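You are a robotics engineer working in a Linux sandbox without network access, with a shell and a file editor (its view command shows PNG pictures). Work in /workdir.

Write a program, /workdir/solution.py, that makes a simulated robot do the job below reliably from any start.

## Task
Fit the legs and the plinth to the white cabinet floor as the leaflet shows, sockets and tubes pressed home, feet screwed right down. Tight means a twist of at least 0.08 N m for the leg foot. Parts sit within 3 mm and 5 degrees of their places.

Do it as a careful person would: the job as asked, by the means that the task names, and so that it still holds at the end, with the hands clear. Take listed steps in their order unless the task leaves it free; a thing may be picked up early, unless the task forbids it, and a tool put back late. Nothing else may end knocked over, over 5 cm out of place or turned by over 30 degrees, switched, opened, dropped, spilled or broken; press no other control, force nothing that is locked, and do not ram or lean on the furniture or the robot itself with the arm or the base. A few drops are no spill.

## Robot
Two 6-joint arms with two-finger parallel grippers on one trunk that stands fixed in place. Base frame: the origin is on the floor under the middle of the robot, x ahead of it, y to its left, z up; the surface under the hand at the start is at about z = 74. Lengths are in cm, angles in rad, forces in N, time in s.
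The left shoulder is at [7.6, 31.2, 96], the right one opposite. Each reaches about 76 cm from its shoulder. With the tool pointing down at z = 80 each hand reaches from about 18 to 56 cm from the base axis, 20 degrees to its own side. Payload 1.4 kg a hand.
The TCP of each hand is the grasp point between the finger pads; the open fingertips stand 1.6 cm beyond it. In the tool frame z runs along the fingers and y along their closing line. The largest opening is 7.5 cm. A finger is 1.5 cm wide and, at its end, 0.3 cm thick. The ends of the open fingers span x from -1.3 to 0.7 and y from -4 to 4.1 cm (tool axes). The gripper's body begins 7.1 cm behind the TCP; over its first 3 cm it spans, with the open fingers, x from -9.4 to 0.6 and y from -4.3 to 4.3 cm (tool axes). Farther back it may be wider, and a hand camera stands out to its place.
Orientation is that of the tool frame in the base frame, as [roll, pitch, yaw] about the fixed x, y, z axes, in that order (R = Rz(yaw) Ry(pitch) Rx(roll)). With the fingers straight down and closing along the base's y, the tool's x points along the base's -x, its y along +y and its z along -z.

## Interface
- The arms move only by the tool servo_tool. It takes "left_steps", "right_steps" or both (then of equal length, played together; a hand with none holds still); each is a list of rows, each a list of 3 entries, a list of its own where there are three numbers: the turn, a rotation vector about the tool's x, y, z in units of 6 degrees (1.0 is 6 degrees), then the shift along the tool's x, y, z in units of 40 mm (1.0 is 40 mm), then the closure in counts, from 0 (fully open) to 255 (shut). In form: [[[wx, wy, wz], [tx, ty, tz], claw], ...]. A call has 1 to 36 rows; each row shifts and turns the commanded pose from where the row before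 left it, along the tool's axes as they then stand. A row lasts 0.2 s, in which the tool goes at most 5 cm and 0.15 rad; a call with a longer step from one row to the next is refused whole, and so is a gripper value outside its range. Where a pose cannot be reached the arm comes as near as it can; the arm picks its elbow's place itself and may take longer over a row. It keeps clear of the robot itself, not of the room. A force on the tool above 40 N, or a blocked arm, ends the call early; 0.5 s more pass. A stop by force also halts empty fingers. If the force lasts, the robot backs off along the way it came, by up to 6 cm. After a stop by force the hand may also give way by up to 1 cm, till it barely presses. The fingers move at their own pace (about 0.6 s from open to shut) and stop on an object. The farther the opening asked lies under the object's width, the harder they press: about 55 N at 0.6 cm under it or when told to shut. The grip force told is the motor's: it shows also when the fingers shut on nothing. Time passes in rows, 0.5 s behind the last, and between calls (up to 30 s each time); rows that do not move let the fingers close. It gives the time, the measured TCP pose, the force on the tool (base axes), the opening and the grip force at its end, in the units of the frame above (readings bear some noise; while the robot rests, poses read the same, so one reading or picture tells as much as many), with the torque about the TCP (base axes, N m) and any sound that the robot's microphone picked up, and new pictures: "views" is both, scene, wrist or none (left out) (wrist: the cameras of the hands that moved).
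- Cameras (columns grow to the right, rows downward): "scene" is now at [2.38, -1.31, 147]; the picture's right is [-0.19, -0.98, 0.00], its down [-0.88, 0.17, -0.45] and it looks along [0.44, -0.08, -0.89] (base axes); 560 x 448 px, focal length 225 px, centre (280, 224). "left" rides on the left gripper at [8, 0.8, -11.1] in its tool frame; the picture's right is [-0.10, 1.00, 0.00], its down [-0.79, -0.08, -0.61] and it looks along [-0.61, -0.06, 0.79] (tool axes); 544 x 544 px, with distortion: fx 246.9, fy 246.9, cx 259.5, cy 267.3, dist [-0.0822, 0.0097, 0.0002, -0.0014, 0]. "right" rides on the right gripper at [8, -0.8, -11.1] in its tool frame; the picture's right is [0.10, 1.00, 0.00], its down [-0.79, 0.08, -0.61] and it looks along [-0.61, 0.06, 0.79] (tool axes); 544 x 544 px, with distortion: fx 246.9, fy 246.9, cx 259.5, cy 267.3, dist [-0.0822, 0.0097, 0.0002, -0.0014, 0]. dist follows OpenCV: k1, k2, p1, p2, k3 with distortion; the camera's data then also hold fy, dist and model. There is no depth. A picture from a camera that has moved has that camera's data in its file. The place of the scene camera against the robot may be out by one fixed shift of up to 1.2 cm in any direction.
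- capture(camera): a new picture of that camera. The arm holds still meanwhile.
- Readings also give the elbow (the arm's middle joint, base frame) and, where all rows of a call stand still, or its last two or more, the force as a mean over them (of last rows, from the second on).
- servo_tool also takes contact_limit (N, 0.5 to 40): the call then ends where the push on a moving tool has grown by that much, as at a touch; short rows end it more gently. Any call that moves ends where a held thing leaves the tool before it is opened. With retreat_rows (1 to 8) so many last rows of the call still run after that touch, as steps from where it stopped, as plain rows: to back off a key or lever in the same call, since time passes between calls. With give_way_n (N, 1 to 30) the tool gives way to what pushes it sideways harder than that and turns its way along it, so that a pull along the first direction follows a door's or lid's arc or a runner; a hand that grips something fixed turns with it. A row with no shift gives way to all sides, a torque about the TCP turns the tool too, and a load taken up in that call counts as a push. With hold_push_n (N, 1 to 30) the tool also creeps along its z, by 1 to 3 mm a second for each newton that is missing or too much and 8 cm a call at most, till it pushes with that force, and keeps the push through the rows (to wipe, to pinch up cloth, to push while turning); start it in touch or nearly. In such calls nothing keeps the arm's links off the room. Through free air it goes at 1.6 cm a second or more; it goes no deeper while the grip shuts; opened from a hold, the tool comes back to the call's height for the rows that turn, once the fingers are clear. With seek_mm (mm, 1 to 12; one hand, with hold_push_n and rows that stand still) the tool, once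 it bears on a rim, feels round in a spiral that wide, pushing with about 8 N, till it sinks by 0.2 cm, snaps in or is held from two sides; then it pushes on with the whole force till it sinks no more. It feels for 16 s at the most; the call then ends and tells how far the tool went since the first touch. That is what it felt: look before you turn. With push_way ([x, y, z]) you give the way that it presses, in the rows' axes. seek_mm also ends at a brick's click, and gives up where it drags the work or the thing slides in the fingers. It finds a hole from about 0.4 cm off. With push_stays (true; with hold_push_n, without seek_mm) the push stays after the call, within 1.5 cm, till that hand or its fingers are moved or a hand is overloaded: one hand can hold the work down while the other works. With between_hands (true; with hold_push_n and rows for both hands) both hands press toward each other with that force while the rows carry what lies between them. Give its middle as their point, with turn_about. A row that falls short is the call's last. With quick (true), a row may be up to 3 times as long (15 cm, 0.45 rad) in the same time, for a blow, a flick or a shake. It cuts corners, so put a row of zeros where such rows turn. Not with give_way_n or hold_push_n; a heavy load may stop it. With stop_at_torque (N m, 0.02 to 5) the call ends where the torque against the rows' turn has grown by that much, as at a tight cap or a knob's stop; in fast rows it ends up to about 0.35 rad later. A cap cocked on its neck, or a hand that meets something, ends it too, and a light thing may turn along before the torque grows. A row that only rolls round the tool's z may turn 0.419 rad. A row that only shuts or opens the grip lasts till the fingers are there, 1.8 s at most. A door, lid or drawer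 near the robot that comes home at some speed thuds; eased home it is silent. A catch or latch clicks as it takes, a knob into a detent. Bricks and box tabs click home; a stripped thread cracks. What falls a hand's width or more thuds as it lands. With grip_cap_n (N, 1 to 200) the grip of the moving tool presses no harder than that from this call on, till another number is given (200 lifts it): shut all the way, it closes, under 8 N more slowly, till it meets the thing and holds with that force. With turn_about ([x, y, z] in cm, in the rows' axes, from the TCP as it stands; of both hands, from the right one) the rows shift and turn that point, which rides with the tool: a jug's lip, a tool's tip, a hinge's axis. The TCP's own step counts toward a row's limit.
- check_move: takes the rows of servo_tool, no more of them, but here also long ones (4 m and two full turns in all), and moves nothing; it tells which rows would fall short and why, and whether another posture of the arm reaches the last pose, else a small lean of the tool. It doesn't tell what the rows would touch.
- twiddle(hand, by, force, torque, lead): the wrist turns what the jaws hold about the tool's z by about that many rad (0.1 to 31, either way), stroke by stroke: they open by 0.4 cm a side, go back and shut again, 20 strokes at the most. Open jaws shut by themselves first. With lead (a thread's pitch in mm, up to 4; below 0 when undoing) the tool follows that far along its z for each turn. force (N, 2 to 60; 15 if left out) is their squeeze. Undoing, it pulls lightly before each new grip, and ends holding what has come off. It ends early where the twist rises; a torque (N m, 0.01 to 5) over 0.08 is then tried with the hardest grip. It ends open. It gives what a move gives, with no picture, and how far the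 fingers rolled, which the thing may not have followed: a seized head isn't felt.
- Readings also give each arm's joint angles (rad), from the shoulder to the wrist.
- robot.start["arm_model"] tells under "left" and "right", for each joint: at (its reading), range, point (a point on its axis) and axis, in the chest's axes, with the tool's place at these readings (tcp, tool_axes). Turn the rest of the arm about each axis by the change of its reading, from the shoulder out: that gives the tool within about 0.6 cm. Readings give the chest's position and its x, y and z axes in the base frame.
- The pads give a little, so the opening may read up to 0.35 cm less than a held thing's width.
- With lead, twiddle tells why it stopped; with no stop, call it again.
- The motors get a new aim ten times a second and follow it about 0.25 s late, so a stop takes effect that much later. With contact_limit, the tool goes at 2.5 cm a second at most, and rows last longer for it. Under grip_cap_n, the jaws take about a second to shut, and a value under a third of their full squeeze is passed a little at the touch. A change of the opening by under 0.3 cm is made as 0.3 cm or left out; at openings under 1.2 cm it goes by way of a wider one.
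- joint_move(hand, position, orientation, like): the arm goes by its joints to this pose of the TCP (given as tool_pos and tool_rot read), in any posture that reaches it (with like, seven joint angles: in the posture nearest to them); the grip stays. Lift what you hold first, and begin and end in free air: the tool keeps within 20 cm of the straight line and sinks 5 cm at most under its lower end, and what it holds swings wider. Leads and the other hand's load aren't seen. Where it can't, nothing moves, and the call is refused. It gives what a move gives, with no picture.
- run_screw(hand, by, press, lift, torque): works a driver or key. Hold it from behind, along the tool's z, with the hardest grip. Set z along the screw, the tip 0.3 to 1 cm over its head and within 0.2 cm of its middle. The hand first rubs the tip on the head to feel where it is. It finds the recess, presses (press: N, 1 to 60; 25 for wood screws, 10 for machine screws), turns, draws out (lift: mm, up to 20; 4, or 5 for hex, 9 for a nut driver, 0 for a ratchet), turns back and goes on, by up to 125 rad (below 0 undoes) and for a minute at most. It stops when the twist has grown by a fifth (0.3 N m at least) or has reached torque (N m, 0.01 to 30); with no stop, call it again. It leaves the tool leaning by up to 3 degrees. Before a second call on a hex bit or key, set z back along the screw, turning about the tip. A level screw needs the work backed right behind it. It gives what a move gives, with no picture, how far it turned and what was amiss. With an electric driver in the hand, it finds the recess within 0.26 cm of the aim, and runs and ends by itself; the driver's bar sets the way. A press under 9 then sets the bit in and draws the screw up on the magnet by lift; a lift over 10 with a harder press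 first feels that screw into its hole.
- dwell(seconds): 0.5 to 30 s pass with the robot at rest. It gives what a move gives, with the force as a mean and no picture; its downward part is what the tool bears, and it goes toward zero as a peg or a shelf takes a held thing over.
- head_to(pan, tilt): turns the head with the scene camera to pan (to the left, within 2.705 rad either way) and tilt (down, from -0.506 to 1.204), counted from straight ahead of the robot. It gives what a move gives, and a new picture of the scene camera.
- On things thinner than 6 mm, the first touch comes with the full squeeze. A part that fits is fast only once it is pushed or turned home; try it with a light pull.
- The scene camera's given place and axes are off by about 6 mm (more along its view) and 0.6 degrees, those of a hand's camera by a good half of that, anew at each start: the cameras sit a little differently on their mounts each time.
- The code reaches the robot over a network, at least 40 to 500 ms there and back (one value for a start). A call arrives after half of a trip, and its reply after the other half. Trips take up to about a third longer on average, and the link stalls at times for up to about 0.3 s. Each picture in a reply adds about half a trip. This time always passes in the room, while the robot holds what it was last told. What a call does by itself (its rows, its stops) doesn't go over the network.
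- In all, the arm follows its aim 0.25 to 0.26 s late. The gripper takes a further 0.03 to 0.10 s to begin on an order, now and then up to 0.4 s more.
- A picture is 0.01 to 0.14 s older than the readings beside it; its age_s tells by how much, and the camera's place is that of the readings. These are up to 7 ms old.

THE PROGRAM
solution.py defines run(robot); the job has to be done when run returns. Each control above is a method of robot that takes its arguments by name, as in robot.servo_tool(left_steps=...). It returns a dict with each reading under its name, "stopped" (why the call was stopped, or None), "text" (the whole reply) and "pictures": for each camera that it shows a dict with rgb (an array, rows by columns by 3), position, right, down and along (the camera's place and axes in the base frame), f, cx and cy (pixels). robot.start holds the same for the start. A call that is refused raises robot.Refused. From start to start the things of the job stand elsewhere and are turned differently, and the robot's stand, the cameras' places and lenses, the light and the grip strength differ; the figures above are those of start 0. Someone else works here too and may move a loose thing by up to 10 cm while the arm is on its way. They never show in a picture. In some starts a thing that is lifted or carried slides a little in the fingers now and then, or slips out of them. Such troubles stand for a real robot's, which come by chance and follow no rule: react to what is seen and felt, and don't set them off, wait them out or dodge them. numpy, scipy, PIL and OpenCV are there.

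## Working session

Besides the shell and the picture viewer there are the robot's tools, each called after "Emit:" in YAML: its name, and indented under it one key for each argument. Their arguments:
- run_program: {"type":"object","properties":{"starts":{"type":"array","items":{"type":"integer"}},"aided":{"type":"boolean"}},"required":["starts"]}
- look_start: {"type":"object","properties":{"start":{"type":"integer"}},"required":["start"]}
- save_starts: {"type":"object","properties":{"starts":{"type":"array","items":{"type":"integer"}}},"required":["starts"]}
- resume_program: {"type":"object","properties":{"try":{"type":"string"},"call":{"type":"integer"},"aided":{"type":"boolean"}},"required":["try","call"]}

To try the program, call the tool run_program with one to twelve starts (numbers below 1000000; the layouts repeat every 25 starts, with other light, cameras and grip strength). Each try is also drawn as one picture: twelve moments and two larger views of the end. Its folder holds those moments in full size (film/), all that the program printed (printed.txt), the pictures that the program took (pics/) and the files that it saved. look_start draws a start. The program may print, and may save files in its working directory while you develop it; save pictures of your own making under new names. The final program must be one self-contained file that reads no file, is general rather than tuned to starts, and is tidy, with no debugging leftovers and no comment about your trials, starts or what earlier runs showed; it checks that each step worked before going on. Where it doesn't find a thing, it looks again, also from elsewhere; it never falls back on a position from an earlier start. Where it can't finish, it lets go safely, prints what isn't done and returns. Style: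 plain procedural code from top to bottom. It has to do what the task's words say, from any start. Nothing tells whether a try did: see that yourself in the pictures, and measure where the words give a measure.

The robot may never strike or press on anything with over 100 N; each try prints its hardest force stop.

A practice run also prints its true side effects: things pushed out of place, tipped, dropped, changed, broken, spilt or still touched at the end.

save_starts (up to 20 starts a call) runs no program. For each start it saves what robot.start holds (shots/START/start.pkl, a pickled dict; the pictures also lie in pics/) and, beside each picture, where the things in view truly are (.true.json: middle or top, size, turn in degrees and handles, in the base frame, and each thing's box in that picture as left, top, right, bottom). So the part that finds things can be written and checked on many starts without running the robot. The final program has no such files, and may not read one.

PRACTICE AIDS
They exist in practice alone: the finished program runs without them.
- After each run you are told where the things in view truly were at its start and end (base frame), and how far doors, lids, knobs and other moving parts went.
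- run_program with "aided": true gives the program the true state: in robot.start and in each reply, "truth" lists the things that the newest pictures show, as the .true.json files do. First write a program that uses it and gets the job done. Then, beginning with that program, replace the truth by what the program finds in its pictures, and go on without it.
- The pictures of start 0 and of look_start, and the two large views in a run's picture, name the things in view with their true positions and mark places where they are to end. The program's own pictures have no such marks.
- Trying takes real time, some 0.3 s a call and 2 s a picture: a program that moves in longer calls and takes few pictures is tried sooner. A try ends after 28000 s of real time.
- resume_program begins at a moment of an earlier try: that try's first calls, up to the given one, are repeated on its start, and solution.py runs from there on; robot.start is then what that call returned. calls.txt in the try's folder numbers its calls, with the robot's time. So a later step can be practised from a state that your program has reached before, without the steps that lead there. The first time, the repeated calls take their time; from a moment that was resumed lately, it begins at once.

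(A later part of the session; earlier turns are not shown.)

```bash
cd /workdir; ls -d runs/024*; cat > sb.sh <<'E'
#!/bin/bash
# setbacks of a run, condensed
for d in `ls -d runs/$1* | sort -V`; do echo "== $d"; [ -f $d/log.txt ] && grep -E "Setback|Not done|All parts|Error|SURVEY v[0-9]{1,2} " $d/log.txt | sed -E 's/Setback with (leg |plinth )?//; s/; the commanded.*//; s/a move was stopped: //; s/(SURVEY.*\]) \[\(.*/\1/; s/(Not done: [^,]*).*/\1/' | uniq -c -f2 | sed -E 's/^ +1 /  /; s/ +/ /g' | cut -c1-${W:-150}; done
E
chmod +x sb.sh; ./sb.sh 024
```

```text
runs/024_start0
runs/024_start1
runs/024_start11
runs/024_start13
runs/024_start16
runs/024_start19
runs/024_start2
runs/024_start3
runs/024_start4
runs/024_start5
runs/024_start7
runs/024_start9
== runs/024_start0
== runs/024_start1
== runs/024_start2
 28 117 SURVEY v17 [4, 4, 2, 4, 1] mouth [2.52 2.05 2.64 3.1 ]
 262 852 SURVEY v55 [0, 0, 1, 4, 1] mouth []
 4 317 1037 foot 1: out of reach
 587 2095 board 1: stopped in row 5 (right hand): the held thing left the tool
 2 592 2106 board 1: the plinth board is not where it was
 7 608 2164 board 1: there is no plinth board that can be taken
 635 2262 Not done: plinth board 1
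== runs/024_start3
 30 143 SURVEY v19 [4, 4, 2, 4, 1] mouth [4.76 3.38 0.99 2.2 ]
 385 1257 foot 3: the fingers missed the leg foot
 390 1272 SURVEY v86 [0, 0, 0, 2, 1] mouth []
 453 1522 foot 4: the fingers missed the leg foot
 471 1651 foot 4: there is no leg foot that can be taken
 494 1844 foot 4: the fingers missed the leg foot
 517 1954 foot 4: stopped in row 1 (right hand): the force on the tool passed its limit at 50 N (the readings are from after the stop)
 2 520 1962 foot 4: the leg foot is not where it was
 4 537 2036 foot 4: there is no leg foot that can be taken
 594 2533 Not done: leg foot 4
== runs/024_start4
== runs/024_start5
== runs/024_start7
 33 156 SURVEY v20 [4, 4, 2, 4, 1] mouth [1.29 1.24 0.3 1.62]
 195 612 SURVEY v52 [0, 2, 2, 4, 1] mouth [ 1.16 -0.79]
 3 196 621 tube 3: the leg tube is not where it was
 221 740 SURVEY v66 [0, 2, 2, 4, 1] mouth [0. 0.38]
 233 815 SURVEY v74 [0, 1, 2, 4, 1] mouth [0.]
 246 876 SURVEY v82 [0, 2, 2, 4, 1] mouth [ 0.65 -1.17]
 258 944 SURVEY v88 [0, 2, 2, 4, 1] mouth [0.65 1.04]
 267 983 SURVEY v93 [0, 1, 2, 4, 1] mouth [0.96]
 3 279 1058 tube 3: the leg tube is not where it was
 2 359 1424 tube 3: a pose is out of reach
 424 1727 tube 3: the leg tube is not where it was
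 442 1810 tube 3: a pose is out of reach
 446 1816 Setback in clearing the hands: out of reach
 449 1826 Not done: leg tube 3
== runs/024_start9
 32 169 SURVEY v19 [4, 4, 2, 4, 1] mouth [ 2.07 -0.15 4.95 8.28]
 3 34 185 socket 1: the leg socket is not where it was
 62 312 SURVEY v35 [4, 4, 2, 4, 1] mouth [ 3.2 -1.97 1.49 2.12]
 267 824 tube 3: the leg tube does not go onto its seat
 2 306 940 tube 3: the leg tube has not gone home
 364 1072 tube 4: the leg tube has not gone home
 3 368 1084 tube 4: the leg tube is upside down
 2 396 1160 tube 4: the leg tube has not gone home
 2 414 1197 tube 4: the leg tube is upside down
 2 437 1257 tube 4: the leg tube has not gone home
 454 1296 Not done: leg tube 4
== runs/024_start11
 29 151 SURVEY v18 [4, 4, 2, 4, 1] mouth [1.61 1.82 1.96 0.76]
 80 283 socket 2: the leg socket does not sit on its seat
 82 288 socket 2: out of reach
 88 308 SURVEY v29 [3, 4, 2, 4, 1] mouth [1.61 1.82 1.96 0.76]
 100 338 socket 2: stopped in row 3 (left hand): the arm was blocked
 102 341 socket 2: stopped in row 2 (left hand): the force on the tool passed its limit at 40 N (the readings are from after the stop)
 104 344 socket 2: stopped in row 3 (left hand): the arm was blocked
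 106 346 socket 2: stopped in row 2 (left hand): the force on the tool passed its limit at 40 N (the readings are from after the stop)
 130 454 SURVEY v47 [3, 4, 2, 4, 1] mouth [1.65 1.81 1.72 0.62]
 157 517 socket 2: a pose is out of reach
 174 571 socket 2: stopped in row 8 (left hand): the force on the tool passed its limit at 40 N (the readings are from after the stop)
 3 241 738 tube 1: the leg tube is not where it was
 267 856 SURVEY v84 [0, 4, 2, 4, 1] mouth [1.7 2.18 0.43 2.77]
 276 898 SURVEY v89 [0, 4, 2, 4, 1] mouth [ 1.7 2.18 0.43 -2.66]
 287 947 SURVEY v95 [0, 4, 2, 4, 1] mouth [ 1.7 2.18 -5.02 1.65]
 309 1036 tube 1: the leg tube is not where it was
 312 1041 tube 1: stopped in row 6 (left hand): the force on the tool passed its limit at 42 N (the readings are from after the stop)
 315 1046 tube 1: stopped in row 5 (left hand): the force on the tool passed its limit at 40 N (the readings are from after the stop)
 318 1051 tube 1: stopped in row 6 (left hand): the force on the tool passed its limit at 40 N (the readings are from after the stop)
 321 1055 tube 1: stopped in row 5 (left hand): the force on the tool passed its limit at 51 N (the readings are from after the stop)
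 325 1068 tube 1: stopped in row 18 (left hand): the arm was blocked (hand on something outside)
 328 1073 tube 1: stopped in row 5 (left hand): the force on the tool passed its limit at 40 N (the readings are from after the stop)
 2 331 1078 Setback in clearing the hands: stopped in row 5 (left hand): the force on the tool passed its limit at 40 N (the readings are from after t
 337 1087 Setback in clearing the hands: stopped in row 4 (left hand): the force on the tool passed its limit at 44 N (the readings are from after the
 337 1087 Not done: leg tube 1
== runs/024_start13
 31 181 SURVEY v18 [4, 4, 2, 4, 1] mouth [1.21 3.99 2.9 6.3 ]
 158 547 tube 3: stopped in row 8 (left hand): the arm was blocked
 9 161 552 tube 3: stopped in row 3 (left hand): the arm was blocked
 3 188 595 Setback in clearing the hands: stopped in row 3 (left hand): the arm was blocked
 194 604 Not done: leg tube 3
== runs/024_start16
 29 120 SURVEY v18 [4, 4, 2, 4, 1] mouth [ 0.5 1.03 -0. 4.58]
 110 378 tube 1: there is no leg tube that can be taken
 150 520 SURVEY v43 [0, 3, 2, 4, 1] mouth [1.03 2.88 1.05]
 3 175 593 tube 3: there is no leg tube that can be taken
 195 690 SURVEY v59 [0, 2, 2, 4, 1] mouth [1.1 4.28]
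 3 195 690 tube 3: there is no leg tube that can be taken
 215 776 SURVEY v70 [0, 2, 2, 4, 1] mouth [1.06 4.5 ]
 3 215 776 tube 3: there is no leg tube that can be taken
 235 868 SURVEY v81 [0, 2, 2, 4, 1] mouth [1.22 4.38]
 235 868 tube 3: there is no leg tube that can be taken
 238 878 Not done: leg tube 3
== runs/024_start19
 33 162 SURVEY v20 [4, 3, 2, 4, 1] mouth [3.07 0.89 1.46]
 162 578 SURVEY v46 [0, 3, 2, 4, 1] mouth [ 2.21 0.56 -1.17]
 205 723 SURVEY v59 [0, 2, 2, 4, 1] mouth [ 0.56 -1.99]
 216 775 SURVEY v66 [0, 2, 2, 4, 1] mouth [0.56 2.83]
 227 822 SURVEY v72 [0, 2, 2, 4, 1] mouth [ 0.56 -5.14]
 237 867 SURVEY v77 [0, 2, 2, 4, 1] mouth [ 0.56 -2.21]
 247 908 SURVEY v82 [0, 2, 2, 4, 1] mouth [ 0.56 -3.53]
 257 957 SURVEY v87 [0, 2, 2, 4, 1] mouth [0.56 3.13]
 258 963 tube 3: a pose is out of reach
 271 1013 SURVEY v94 [0, 2, 2, 4, 1] mouth [ 0.56 -3.71]
 272 1023 tube 3: the leg tube is not where it was
 275 1027 tube 3: stopped in row 3 (left hand): the arm was blocked
 2 306 1181 tube 3: a pose is out of reach
 321 1245 tube 3: the leg tube is not where it was
 2 408 1572 tube 3: the leg tube has not gone home
 10 511 1991 tube 4: there is no leg tube that can be taken
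 580 2296 Not done: leg tube 4
```

```bash
cd /workdir; ls runs/024_start0; cat > lg.sh <<'E'
#!/bin/bash
# lg.sh RUN from to : log lines between calls
awk -v a=$2 -v b=$3 '$1>=a && $1<=b' runs/$1/log.txt | sed -E 's/ +/ /g; s/-0\.0\b/0/g; s/\b0\.0\b/0/g; s/; the commanded.*//; s/Setback with/SB/' | cut -c1-${W:-170} | grep -vE "${X:-^$}"
E
chmod +x lg.sh; ./lg.sh 024_start2 235 345; ./lg.sh 024_start2 560 600
```

```text
pics
printed.txt
solution.py
trace.pk
v000.pkl
v001.pkl
v002.pkl
v003.pkl
v004.pkl
v005.pkl
v006.pkl
v007.pkl
v008.pkl
v009.pkl
v010.pkl
v011.pkl
v012.pkl
v013.pkl
v014.pkl
v015.pkl
v016.pkl
 235 754 16N [0.8 -1.9 1.4 | -0.1 -0.1 -0.3] snap 18.4 3.08
 238 761 SET leg tube 3 fast True v48 0.77 [0.5 0 0.2 | 0.1 0.1 0.1] <0 0 0 y170 t0/0>
 238 761 take plinth clip [ 17. -32. 2.] right slant 30 moves 1 cost 10
 240 775 close v49 0.63 cover 0.80 cal 0 0.88 2 [1.7 0.4 0 | 0 0 1.2] <1.8 -0.4 0 y-105 t0/0>
 243 783 shut 4.01 [-2.1 0 -2.5 | -0.1 0.7 0.1]
 245 790 in hand v50 cal 0 0.78 4 still 0.55 [0.7 -0.2 0.2 | 0 0 -0.9] <0.2 0 -0.2 y-90 t1/1> slid 0.55 [0.9 0.1 0 | 0.5 0.2 -0.9] <0.4 0.2 -0.4 y-90 t1/1>
 245 790 hover slant 30 v50 q [ 0.29 0.59 -0.1 0.51 0.13 -0.18]
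 248 797 land [0. 0.] [ 0.4 -0.2] [-0.5 -0.7 -9.1 | 0.2 0.1 0] 
 250 802 7N [0.3 0.8 0.6 | 0.1 -0.3 0.1] 8.1 3.99
 253 810 SET plinth clip 0 fast True v51 0.81 [-0.3 0 -0.7 | -0.9 0.1 3.3] <1.5 0 0 y-89 t0/0>
 253 810 drag plinth clip [19. -8. 2.] [ 0. -10. 0.] slant 35 cost 16
 254 817 close v52 0.55 cover 0.73 cal 0 0.86 5 [-0.6 0 -0.1 | 0 0 2.8] <-0.2 0 -0.1 y-175 t0/0>
 262 852 SURVEY v55 [0, 0, 1, 4, 1] mouth [] [('blo', -8.0, -28.0), ('lea', 28.0, 2.0), ('rac', 0, -41.0)] [-21.14 -64.27]
 262 852 take plinth clip [ 19. -17. 2.] right slant 40 moves 2 cost 23
 263 856 close v56 0.57 cover 0.73 cal 0 0.88 1 [-0.4 -0.8 0 | 0 0 2.9] <0.9 0.3 0 y-160 t0/0>
 266 864 shut 0.21 [1.9 0.7 1.6 | 0.1 -0.5 0.1]
 268 873 in hand v57 cal 0 0.76 6 still 0.64 [0.3 1.5 -0.3 | 0 0 2.4] <0.4 0.7 0.2 y-90 t1/0> slid 0.65 [0.2 2.2 -0.7 | 0.1 -0.2 2.6] <0.2 1.5 -0.2 y-90 t1/0>
 272 884 take plinth clip [-8. 0. 4.] left slant 20 moves 1 cost 10
 274 898 close v58 0.65 cover 0.89 cal 0 0.77 3 [0.5 -1.3 0 | 0 0 -2.6] <0.5 0.4 0 y-93 t0/0>
 277 907 shut 3.88 [1.5 1.0 0.3 | 0.3 0 0.4]
 279 914 in hand v59 cal 0 0.81 7 still 0.56 [0.4 0.2 0.2 | 0 0 -0.2] <0.6 0.5 0.4 y-91 t1/2> slid 0.62 [1.5 -0.4 -0.5 | -0.9 -1.3 0.1] <1.3 0.2 -0.2 y-91 t1/0>
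 279 914 hover slant 19 v59 q [-0.47 1.07 -0.97 1.15 0.09 -0.17]
 282 921 land [0. 0.] [-0.1 1.1] [-0.2 1.7 -11.2 | 0.1 0.2 0.2] 
 284 926 7N [0.3 0.6 1.6 | 0 -0.4 0.1] 4.2 3.88
 287 933 SET plinth clip 1 fast True v60 0.81 [-1.0 0.2 0.6 | -0.5 0.1 -0.8] <1.5 0 0 y-91 t0/0>
 287 933 take leg foot [ 4. -35. 2.] right slant 10 moves 1 cost 6
 289 948 close v61 0.60 cover 0.98 cal 0 0.76 2 [0.5 -1.3 0 | -0.1 0.1 -0.2] <0.5 -0.3 0 y-98 t0/0>
 292 956 shut 4.62 [1.6 -0.2 4.9 | 0 -0.2 0.2]
 294 967 in hand v62 cal 0 0.84 1 still 0.76 [-0.3 0.4 0.3 | 0 0 0] <0.6 1.0 0.7 y109 t1/1> slid 0.76 [-0.2 0.9 0.9 | 0.5 -0.1 -0.1] <0.7 1.4 1.3 y109 t1/1>
 294 967 hover slant 10 v62 q [ 0.17 0.91 -0.71 1.31 0.18 1.77]
 298 977 land [0. 0.] [-1.8 -1.3] [-1.6 -1.7 1.2 | 0.2 -0.8 0.2] 
 302 985 land [0. 0.] [0.2 0.4] [0.1 0.1 -8.0 | 0.1 -0.3 -0.1] 
 305 991 SET leg foot 0 fast False v63 0.73 [-0.2 0.5 14.6 | -0.4 -0.4 -0.1] <1.0 0 -13.0 y108 t0/0>
 305 991 stroke right slant 20 span 140
 313 1024 v64 shut [-0.4 -0.3 0.2 4.64 12.3 end [-1.3 2.0 -1.3 | 0.4 -0.3 0.1] 4.64 0.09 140 z 9.52 0.72 <1.1 -0.3 0.2 y-31 t0/0>
 317 1037 SB leg foot 1: a move was stopped: out of reach
 319 1041 stroke right slant 30 span 130
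 327 1070 SB leg foot 1: a move was stopped: out of reach
 329 1073 stroke right slant 15 span 100
 336 1101 v65 shut [-0.2 -1.2 0 | 4.73 8.4 end [-2.0 0.8 -1.7 | 0.1 0.6 -0.2] 4.73 0.1 100 z 9.25 0.69 <0.3 -0.2 0.5 y-41 t0/0>
 340 1113 SB leg foot 1: a move was stopped: out of reach
 342 1116 stroke right slant 35 span 110
 560 2017 shut 1.46 [0.5 1.0 2.7 | -0.3 -0.4 -0.1]
 562 2026 in hand v113 cal 0 0.81 1 still 0.84 [-0.2 0 -4.7 | 0 0 0] <0.4 5.8 -4.0 y-90 t1/0> slid 0.94 [-0.1 0 -5.1 | 0.5 -0.1 0] <0.4 5.4 -4.5 y-90 t1/0>
 562 2026 hover slant 10 v113 q [ 0.59 0.91 -0.71 1.23 0.16 -0.95]
 566 2036 fork right 30 45 cost 3.7
 567 2042 close v114 0.68 cover 0.09 cal 0 0.75 1 [0.5 -4.6 -0.1 | 0 0 0.4] <1.0 1.4 -0.1 y-90 t0/0>
 567 2042 fork left 30 45 cost 3.8
 568 2049 close v115 0.68 cover 0.19 cal 0 0.77 2 [0 -4.0 -0.1 | 0 0 0.1] <1.0 -2.6 -0.2 y-90 t0/0>
 573 2064 bear [-2.95 -0.86 1.78] [[-5.9, -10.6, 0.1], [3.0, 0.3, 2.7]] [2.19, 2.51] [[1.6, 5.2, -1.8], [2.8, -6.4, -0.9]] 
 574 2069 bear [-2.95 -0.86 13.28] [[-12.6, -6.4, -6.9], [4.0, -4.8, 2.7]] [2.13, 2.58] [[-4.1, 7.5, -7.8], [1.7, -8.3, -6.6]] 
 575 2074 bear [ 9.55 0. 13.3 ] [[-12.6, -10.0, 1.2], [7.7, -3.6, -0.4]] [2.58, 2.53] [[-16.9, 7.0, 0.8], [-14.0, -4.6, -4.8]] 
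 576 2077 bear [9.55 0. 6.05] [[-7.6, -9.9, 3.3], [10.2, -3.4, 4.7]] [2.62, 2.53] [[-0.4, 9.4, 4.0], [0.1, -7.3, 0.8]] 
 577 2079 bear [9.25 0. 5.75] [[-6.3, -6.8, 1.3], [7.3, -2.1, 4.1]] [2.68, 2.51] [[9.5, 4.0, 0.1], [17.4, -7.5, -2.7]] 
 578 2080 bear [8.95 0. 5.45] [[-6.0, -4.3, -3.9], [3.7, -1.1, 1.2]] [2.72, 2.49] [[13.1, 3.4, -0.7], [17.1, -7.8, -4.5]] 
 579 2082 bear [8.95 0. 5.45] [[-3.2, 4.0, -3.8], [2.2, 4.0, 2.1]] [2.74, 2.43] [[-0.2, 3.6, 0], [5.5, -4.7, -2.5]] 
 580 2083 bear [8.95 0. 5.45] [[-3.1, 4.0, -3.7], [2.1, 4.0, 1.9]] [2.74, 2.43] [[5.4, 1.9, -0.4], [-0.5, -4.2, -2.8]] 
 581 2085 bear [8.95 0. 5.45] [[-3.0, 4.0, -3.6], [2.0, 4.0, 2.1]] [2.74, 2.43] [[4.7, 2.6, -0.5], [2.3, -3.8, -3.1]] 
 582 2087 bear [8.95 0. 5.45] [[-3.0, 4.7, -3.5], [1.1, 4.1, 1.9]] [2.75, 2.43] [[7.8, 2.3, -0.5], [-0.6, -2.6, -3.4]] 
 583 2088 bear [8.95 0. 5.45] [[-2.9, 5.0, -3.8], [1.0, 4.1, 2.0]] [2.75, 2.43] [[12.4, 1.5, 0.2], [1.0, -3.2, -3.5]] 
 584 2090 bear [8.95 0. 5.45] [[-3.2, 4.8, -3.9], [1.2, 3.8, 2.2]] [2.75, 2.43] [[10.8, 1.3, 1.5], [1.7, -2.7, -2.4]] 
 587 2095 SB plinth board 1: a move was stopped: stopped in row 5 (right hand): the held thing left the tool
 591 2102 fork left 30 70 cost 4.9
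 592 2106 close v116 0.31 cover 0.63 cal 0 0.55 4 [7.9 -1.3 0 | 0 0 0.1] <-91.1 -48.3 83.5 y-81 t101/0>
 592 2106 SB plinth board 1: the plinth board is not where it was
 596 2114 fork left 30 45 cost 5.0
 597 2118 close v117 0.17 cover 0.65 cal 0 0.69 3 [4.1 -2.7 0 | 0 0 -8.1] <-87.0 -51.7 83.5 y-81 t101/0>
 597 2118 SB plinth board 1: the plinth board is not where it was
```

```bash
cd /workdir && ls && wc -l src/*.py
```

```text
build.py
cal.py
cal2.py
cal3.py
det.py
diag.py
ed.py
exp
lg.sh
mk.sh
mock.py
mont.py
mouth.txt
off.py
pics
plot.py
poses.pkl
runs
s1.txt
s2.txt
sb.sh
sg.py
shapes.pkl
shots
show.py
shp.py
shp2.py
simplan.py
solution.py
src
src_bak4
src_bak5
src_bak6
start0
t.py
v
zv.py
    86 src/a_head.py
   138 src/b_arm.py
   156 src/c_motion.py
   192 src/d_parts.py
   191 src/e_camera.py
   104 src/f_fit.py
   289 src/g_find.py
   258 src/h_plan.py
   200 src/i_look.py
   127 src/j_hand.py
   217 src/k_job.py
   131 src/l_plinth.py
   113 src/z_run.py
  2202 total
```

```bash
cd /workdir && cat src/a_head.py src/b_arm.py src/c_motion.py
```

```text
"""Fit four legs and the plinth to the cabinet floor, in the order of the leaflet.

Lengths are in cm, angles in rad, forces in N. Poses are 4 x 4 matrices in the work
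frame: its origin is on the table under the middle of the cabinet floor, x points to
the plinth's side and z up.
"""
from itertools import product
from types import SimpleNamespace

import cv2
import numpy as np
from numpy.lib.stride_tricks import sliding_window_view
from numpy.linalg import inv, norm
from scipy.spatial.transform import Rotation

DEG = np.pi / 180
X, Y, Z = np.eye(3)

class Record(SimpleNamespace):
    """Named values; a record equals only itself."""
    __eq__, __ne__, __hash__ = object.__eq__, object.__ne__, object.__hash__


job = Record()


class Setback(Exception):
    """A step did not work out; look again and start it anew."""


# ---------------------------------------------------------------- geometry

def unit(v):
    return v / np.maximum(norm(v, axis=-1, keepdims=True), 1e-9)


def shift(v):
    v = np.asarray(v, float)
    T = np.zeros(v.shape[:-1] + (4, 4)) + np.eye(4)
    T[..., :3, 3] = v
    return T


def turn(axis, angle=1.0):
    w = np.asarray(axis, float) * np.asarray(angle, float)[..., None]
    T = shift(w * 0)
    T[..., :3, :3] = Rotation.from_rotvec(w.reshape(-1, 3)).as_matrix().reshape(w.shape + (3,))
    return T


def frame(x, y, z, origin):
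    T = shift(origin)
    u, _, vt = np.linalg.svd(np.stack([x, y, z], -1))
    T[..., :3, :3] = u @ vt
    return T


def apply(T, points):
    return points @ np.swapaxes(T[..., :3, :3], -1, -2) + T[..., None, :3, 3]


def spot(T, point=(0, 0, 0)):
    return T[..., :3, :3] @ np.asarray(point, float) + T[..., :3, 3]


def nudged(T, step):
    """T shifted by step[:3] and turned about its own origin by step[3:], in outer axes."""
    moved = turn(step[..., 3:]) @ T
    moved[..., :3, 3] = T[..., :3, 3] + step[..., :3]
    return moved


def step_to(A, B):
    """The step that nudges A onto B."""
    return np.r_[spot(B) - spot(A), Rotation.from_matrix(B[:3, :3] @ A[:3, :3].T).as_rotvec()]


def lean(T):
    return np.arccos(np.clip(T[..., 2, 2], -1, 1))


def jacobian(function, x, h=1e-4):
    y = function(x)
    return y, np.stack([(function(x + d) - y) / h for d in np.eye(len(x)) * h], -1)


# ---------------------------------------------------------------- the arm's model

LINKS = np.array([[2, 0, 0], [0, 0, 26.4], [24.5, 0, 6], [7.4, 0, 0], [0, 0, 0], [16.63, 0, -4.4]])
AXES = np.array([Z, Y, Y, Y, Z, X])
FLANGE = turn(Y, 90 * DEG)
DOWN = turn(Y, 180 * DEG)
LOWEST = np.array([-2.0, -1.5, -1.24, -1.52, -1.5, -2.04])
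HIGHEST = np.array([2.0, 2.04, 1.46, 1.52, 1.5, 2.04])
STIFFNESS = np.array([80, 80, 80, 10, 10, 10])                 # N m / rad
FRICTION = np.array([6, 8, 8, 18, 17, 14]) * 1e-3              # lag of a moving joint, rad
LOAD_FRICTION = np.array([2, 2, 2, 8, 8, 8]) * 1e-3            # and its growth, rad / N m
DAMPING = np.array([0.05, 0.05, 0.05, 0.15, 0.12, 0.1])        # s
RUN_UP = np.array([15, 12, 12, 25, 25, 25]) * 1e-3             # travel that takes up a joint's play, rad
MOST_LEAD = 0.33                                               # of a command over its joint, rad
MASSES = np.array([0, 1.47, 0.98, 0.47, 0.4, 0.7])
ROW_TIME = 0.2

# What is learnt anew in each job: joint zeros, pose of the shoulder, pose of the camera on
# its mount, and the flex (per N m) and backlash of the joints.
ERROR_MEAN = np.r_[np.zeros(10), -0.9, np.zeros(7), 0, .04, .04, .35, .3, 0, .19, .09, 0, .03, .12, .06] * DEG
ERROR_SPREAD = np.r_[np.array([.5, .5, .5, 3, 3, 3]) * DEG, 2, 2, 1, np.array([.3, .4, 1]) * DEG, .25, .25, .25,
                     np.array([.3, .3, .3, .01, .01, .02, .1, .1, .01, .04, .04, .04, .04, .04, .04]) * DEG]
ERROR_DRIFT = np.r_[np.zeros(6), 0.02, 0.02, 0.005, np.zeros(21)]


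def joint_frames(q):
    """The frames of the six joints and of the tool, from the shoulder."""
    frames, T = [], np.eye(4)
    turns = turn(AXES, q)
    for j in range(6):
        frames.append(T @ turns[..., j, :, :])
        T = frames[-1] @ shift(LINKS[j])
    return np.stack(frames + [T @ FLANGE], -3)


def joint_angles(T):
    """Joint angles for tool poses given from the shoulder; nan where out of reach."""
    wrist = spot(T, [-4.4, 0, -16.63])
    swing = np.arctan2(wrist[..., 1], wrist[..., 0])
    M = turn(Z, -swing) @ T @ FLANGE.T
    pitch = np.arctan2(-M[..., 2, 0], M[..., 0, 0])
    out = norm(wrist[..., :2], axis=-1) - 2 - 7.4 * np.cos(pitch)
    up = wrist[..., 2] + 7.4 * np.sin(pitch)
    upper, fore = norm(LINKS[1]), norm(LINKS[2])
    cosine = (out ** 2 + up ** 2 - upper ** 2 - fore ** 2) / (2 * upper * fore)
    bend = np.arccos(np.where(abs(cosine) <= 1, cosine, np.nan))
    shoulder = np.arctan2(out, up) - np.arctan2(fore * np.sin(bend), upper + fore * np.cos(bend))
    elbow = bend - np.arctan2(LINKS[2, 0], LINKS[2, 2])
    return np.stack([swing, shoulder, elbow, pitch - shoulder - elbow,
                     np.arcsin(np.clip(M[..., 1, 0], -1, 1)),
                     np.arctan2(-M[..., 1, 2], M[..., 1, 1])], -1)


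def joint_rates(q, point=(0, 0, 0)):
    """How a point of the tool shifts, and the tool turns, with each joint (6 x 6)."""
    frames = joint_frames(q)
    axes = np.einsum("jab,jb->ja", frames[:6, :3, :3], AXES)
    return np.c_[np.cross(axes, spot(frames[6], point) - spot(frames[:6])), axes].T


def weight_torque(q):
    frames = joint_frames(q)
    origins = spot(frames)
    middles = (origins[:6] + origins[1:]) / 2
    middles[4:] = origins[4] + np.outer([2, 8], frames[6, :3, 2])
    axes = np.einsum("jab,jb->ja", frames[:6, :3, :3], AXES)
    levers = np.array([MASSES[j:] @ (middles[j:] - origins[j]) for j in range(6)])
    return np.sum(np.cross(levers, -0.0981 * Z) * axes, 1)


def shoulder_pose(arm, errors=None):
    return nudged(arm.shoulder, (arm.errors if errors is None else errors)[6:12])


def tool_pose(arm, q=None):
    return shoulder_pose(arm) @ joint_frames(arm.q if q is None else q)[..., 6, :, :]


def posture(arm, T, margin=0.05):
    """The arm's true joint angles for tool poses; nan where it can't take them."""
    q = joint_angles(inv(shoulder_pose(arm)) @ T)
    motor = q - arm.errors[:6]
    within = np.all((motor > LOWEST + margin) & (motor < HIGHEST - margin), -1)
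    return np.where(within[..., None], q, np.nan)


def true_angles(arm, errors):
    torque = weight_torque(arm.motor) - arm.effort
    drag = 0.35 * arm.way + 0.65 * np.tanh((arm.command - arm.motor) / 0.005)
    return arm.motor + errors[:6] + errors[18:24] * torque - errors[24:] * drag


def camera_pose(arm, errors):
    tool = shoulder_pose(arm, errors) @ joint_frames(true_angles(arm, errors))[6]
    return tool @ nudged(arm.mount, errors[12:18])


def read_pose(reply, hand):
    T = shift(reply[hand + "_tool_pos"])
    T[:3, :3] = Rotation.from_euler("xyz", reply[hand + "_tool_rot"]).as_matrix()
    return T


def given_camera(picture):
    return frame(picture["right"], picture["down"], picture["along"], picture["position"])


def read_arm(arm, reply):
    """Take over a reply's readings; the tool's pose is told more finely than the joints."""
    a = reply[arm.name + "_joint angles"]
    motor = np.array([-arm.side * a[0], a[1], a[3] - np.pi / 2, a[4],
                      arm.side * (a[5] - np.pi / 2), -arm.side * a[6]])
    weights = np.array([100, 100, 100, 2000, 2000, 2000])
    miss = step_to(joint_frames(motor)[6], inv(arm.root) @ read_pose(reply, arm.name)) * weights
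    rates = joint_rates(motor) * weights[:, None]
    motor += np.linalg.solve(rates.T @ rates + 1e6 * np.eye(6), rates.T @ miss)
    if arm.motor is not None:
        arm.way = np.clip(arm.way + (motor - arm.motor) / 0.0025, -1, 1)
    arm.motor = motor
    arm.q = true_angles(arm, arm.errors)
    arm.opening = reply[arm.name + "_gripper_width"]
    arm.reply = reply


def make_arm(name, side):
    start = job.robot.start
    arm = Record(
        name=name, side=side, root=shift([6, 30 * side, 96]), shoulder=shift([6, 30 * side, 96]),
        mount=inv(read_pose(start, name)) @ given_camera(start["pictures"][name]),
        errors=ERROR_MEAN.copy(), doubt=np.diag(ERROR_SPREAD ** 2), lag=np.zeros((2, 6)),
        motor=None, command=0, way=np.zeros(6), effort=np.zeros(6), thrust=0, claw=0,
        load=None, grip=None, width=0, shunned=[])
    read_arm(arm, start)
    arm.command = arm.motor.copy()
    arm.q = true_angles(arm, arm.errors)
    return arm


# ---------------------------------------------------------------- driving the joints

def closure(opening):
    return int(np.clip(round(255 * (1 - opening / 7.5)), 0, 255))


def command_rows(arm, commands):
    """servo_tool's rows for a run of motor commands; long steps are split up."""
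    rows, last = [], arm.command
    for command in commands:
        pieces = 1
        while True:
            between = np.linspace(last, command, pieces + 1)
            poses = joint_frames(between)[:, 6]
            steps = inv(poses[:-1]) @ poses[1:]
            turns = Rotation.from_matrix(steps[:, :3, :3]).as_rotvec()
            if norm(turns, axis=1).max() < 0.145 and norm(spot(steps), axis=1).max() < 4.8:
                break
            pieces += 1
        for w, t, q in zip(turns, spot(steps), between[1:]):
            rows.append(([(w / (6 * DEG)).tolist(), (t / 4).tolist(), arm.claw], q))
        last = command
    return rows


def take_up_command(arm):
    """After a stop the commanded pose is unknown: set it to where the tool is."""
    arm.command = np.clip(arm.motor, LOWEST, HIGHEST)
    T = arm.root @ joint_frames(arm.command)[6]
    arm.effort = np.zeros(6)
    try:
        read_arm(arm, job.robot.joint_move(
            hand=arm.name, position=spot(T).tolist(), like=arm.reply[arm.name + "_joint angles"],
            orientation=Rotation.from_matrix(T[:3, :3]).as_euler("xyz").tolist()))
    except job.robot.Refused:
        pass


def play(moves, picture=False):
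    """Send each of these arms its run of motor commands; the runs are played together."""
    runs = {arm: command_rows(arm, np.clip(commands, LOWEST, HIGHEST)) for arm, commands in moves.items()}
    count = max(map(len, runs.values()))
    for arm, rows in runs.items():
        rows += [([[0, 0, 0], [0, 0, 0], arm.claw], rows[-1][1])] * (count - len(rows))
    for end in range(36, count + 36, 36):
        steps = {arm.name + "_steps": [row for row, _ in rows[end - 36:end]] for arm, rows in runs.items()}
        reply = job.robot.servo_tool(**steps, views="wrist" if picture and end >= count else "none",
                                     grip_cap_n=job.squeeze)
        job.heard += str(reply.get("heard") or "")
        for arm, rows in runs.items():
            arm.command = rows[:end][-1][1]
            read_arm(arm, reply)
            trace(arm, rows[end - 36:end])  #D
        if reply["stopped"] or "out of reach" in reply["text"]:
            for arm in runs:
                take_up_command(arm)
            raise Setback(f"a move was stopped: {reply['stopped'] or 'out of reach'}")


def send(arm, commands, picture=False):
    play({arm: commands}, picture)


def motor_command(arm, q, way, effort):
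    """The command that brings the joints to q, moving them this way against their friction."""
    torque = weight_torque(q) - effort
    lag = FRICTION + LOAD_FRICTION * abs(torque) + np.where(way > 0, arm.lag[0], arm.lag[1])
    return q - arm.errors[:6] - arm.errors[18:24] * torque + way * (lag + arm.errors[24:]) + effort / STIFFNESS


def effort_for(arm, q, force, point=(0, 0, 1)):
    """Joint torques that bear the load and press down at a point of the tool, as far as they may."""
    effort = (arm.thrust - force * Z) @ shoulder_pose(arm)[:3, :3] @ joint_rates(q, point)[:3] / 100
    effort /= max(abs(effort / STIFFNESS).max() / MOST_LEAD, 1)
    if arm.load:
        effort += joint_rates(q, spot(arm.grip, arm.load.kind.middle))[2] * arm.load.kind.weight / 100
    return effort


def path_commands(arm, path, rest, press=0):
    """Motor commands from a run's first posture on, and how far each joint goes at last without turning back."""
    commands, last, run = [], path[0], np.zeros(6)
    for q in list(path[1:]) + [path[-1]] * rest:
        step = (q - last) * (abs(q - last) > 1e-4)
        last, run = q, np.where(step * run < 0, step, run + step)
        arm.effort = effort_for(arm, q, press)
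        commands.append(motor_command(arm, q, np.sign(run), arm.effort) + DAMPING * step / ROW_TIME)
    return np.array(commands), run


def follow(arm, path, rest=2, picture=False, press=0):
    """Go along a run of postures, one a row: through free air, or pressing down."""
    commands, run = path_commands(arm, np.vstack([arm.q, path]), rest, press)
    send(arm, commands, picture)
    if rest >= 2 and not press:
        short = np.clip((path[-1] - arm.q) * np.sign(run), -0.01, 0.01)
        telling = (abs(run) > 0.008) | (short > 0)
        arm.lag = np.clip(arm.lag + 0.5 * short * telling * np.array([run > 0, run < 0]), -0.02, 0.02)


def eased(rows):
    """Shares of a way, row by row, that start and end gently."""
    t = np.arange(1, rows + 1) / rows
    return t * t * (3 - 2 * t)


def straight_path(arm, goal, rows):
    start = tool_pose(arm)
    path = posture(arm, nudged(start, np.outer(eased(rows), step_to(start, goal))), 0.0)
    if np.isnan(path[-1]).any():
        raise Setback("a pose is out of reach")
    return path[~np.isnan(path).any(1)]


def upward_path(arm, rise):
    """Straight up by this much, or as far as the arm reaches."""
    poses = shift(np.outer(eased(int(rise / 1.2) + 2) * rise, Z)) @ tool_pose(arm)
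    path = np.vstack([arm.q, posture(arm, poses, -0.03)])
    return path[~np.isnan(path[:, 0])]


def land(arm, goal, beyond=0.0, height=1.2):
    """Come down exactly on a tool pose from a height, and aim this far beyond it.

    The hand halts half way, with every joint on its way there, to see how far they lag.
    """
    q, above = posture(arm, shift(np.outer([0, height], Z)) @ goal, 0)
    if np.isnan(q + above).any():
        raise Setback("a pose is out of reach")
    way = np.where(q < above, -1, 1)
    run_up = way * np.maximum(RUN_UP - abs(q - above), 0)
    approach = q - np.outer([1, 0.85, 0.65, 0.5, 0.45], q - above) - np.outer([1, 0.8, 0.5, 0.33, 0.25], run_up)
    for _ in range(2):
        hop = upward_path(arm, max(goal[2, 3] + 0.85 * height - tool_pose(arm)[2, 3], 0))
        shares = eased(int(norm(spot(tool_pose(arm, hop[-1])) - spot(goal) - 0.85 * height * Z) / 0.8) + 2)
        follow(arm, np.vstack([hop[2:], hop[-1] + np.outer(shares, approach[0] - hop[-1]), approach]))
        if np.all((arm.q - q) * way < 0.15 * RUN_UP):
            break
    heights = np.r_[height / 3, height / 4, np.arange(height / 8, -beyond, -0.3), -beyond]
    path = posture(arm, shift(np.outer(heights, Z)) @ goal, -0.05)
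    send(arm, path[~np.isnan(path[:, 0])] + arm.command - arm.q)


def swing_path(start, goal):
    poses = joint_frames(np.linspace(start, goal, 9))[:, 6]
    steps = np.array([step_to(a, b) for a, b in zip(poses, poses[1:])])
    rows = int(8 * max(norm(steps[:, :3], axis=1).max() / 4.0, norm(steps[:, 3:], axis=1).max() / 0.125)) + 3
    speeds = np.minimum(np.minimum(np.arange(1, rows + 1), np.arange(rows, 0, -1) - 0.3), 3)
    return start + np.outer(np.cumsum(speeds) / speeds.sum(), goal - start)


def set_fingers(arm, opening, rows=2, picture=False):
    arm.claw = closure(opening)
    send(arm, [arm.command] * rows, picture)
```

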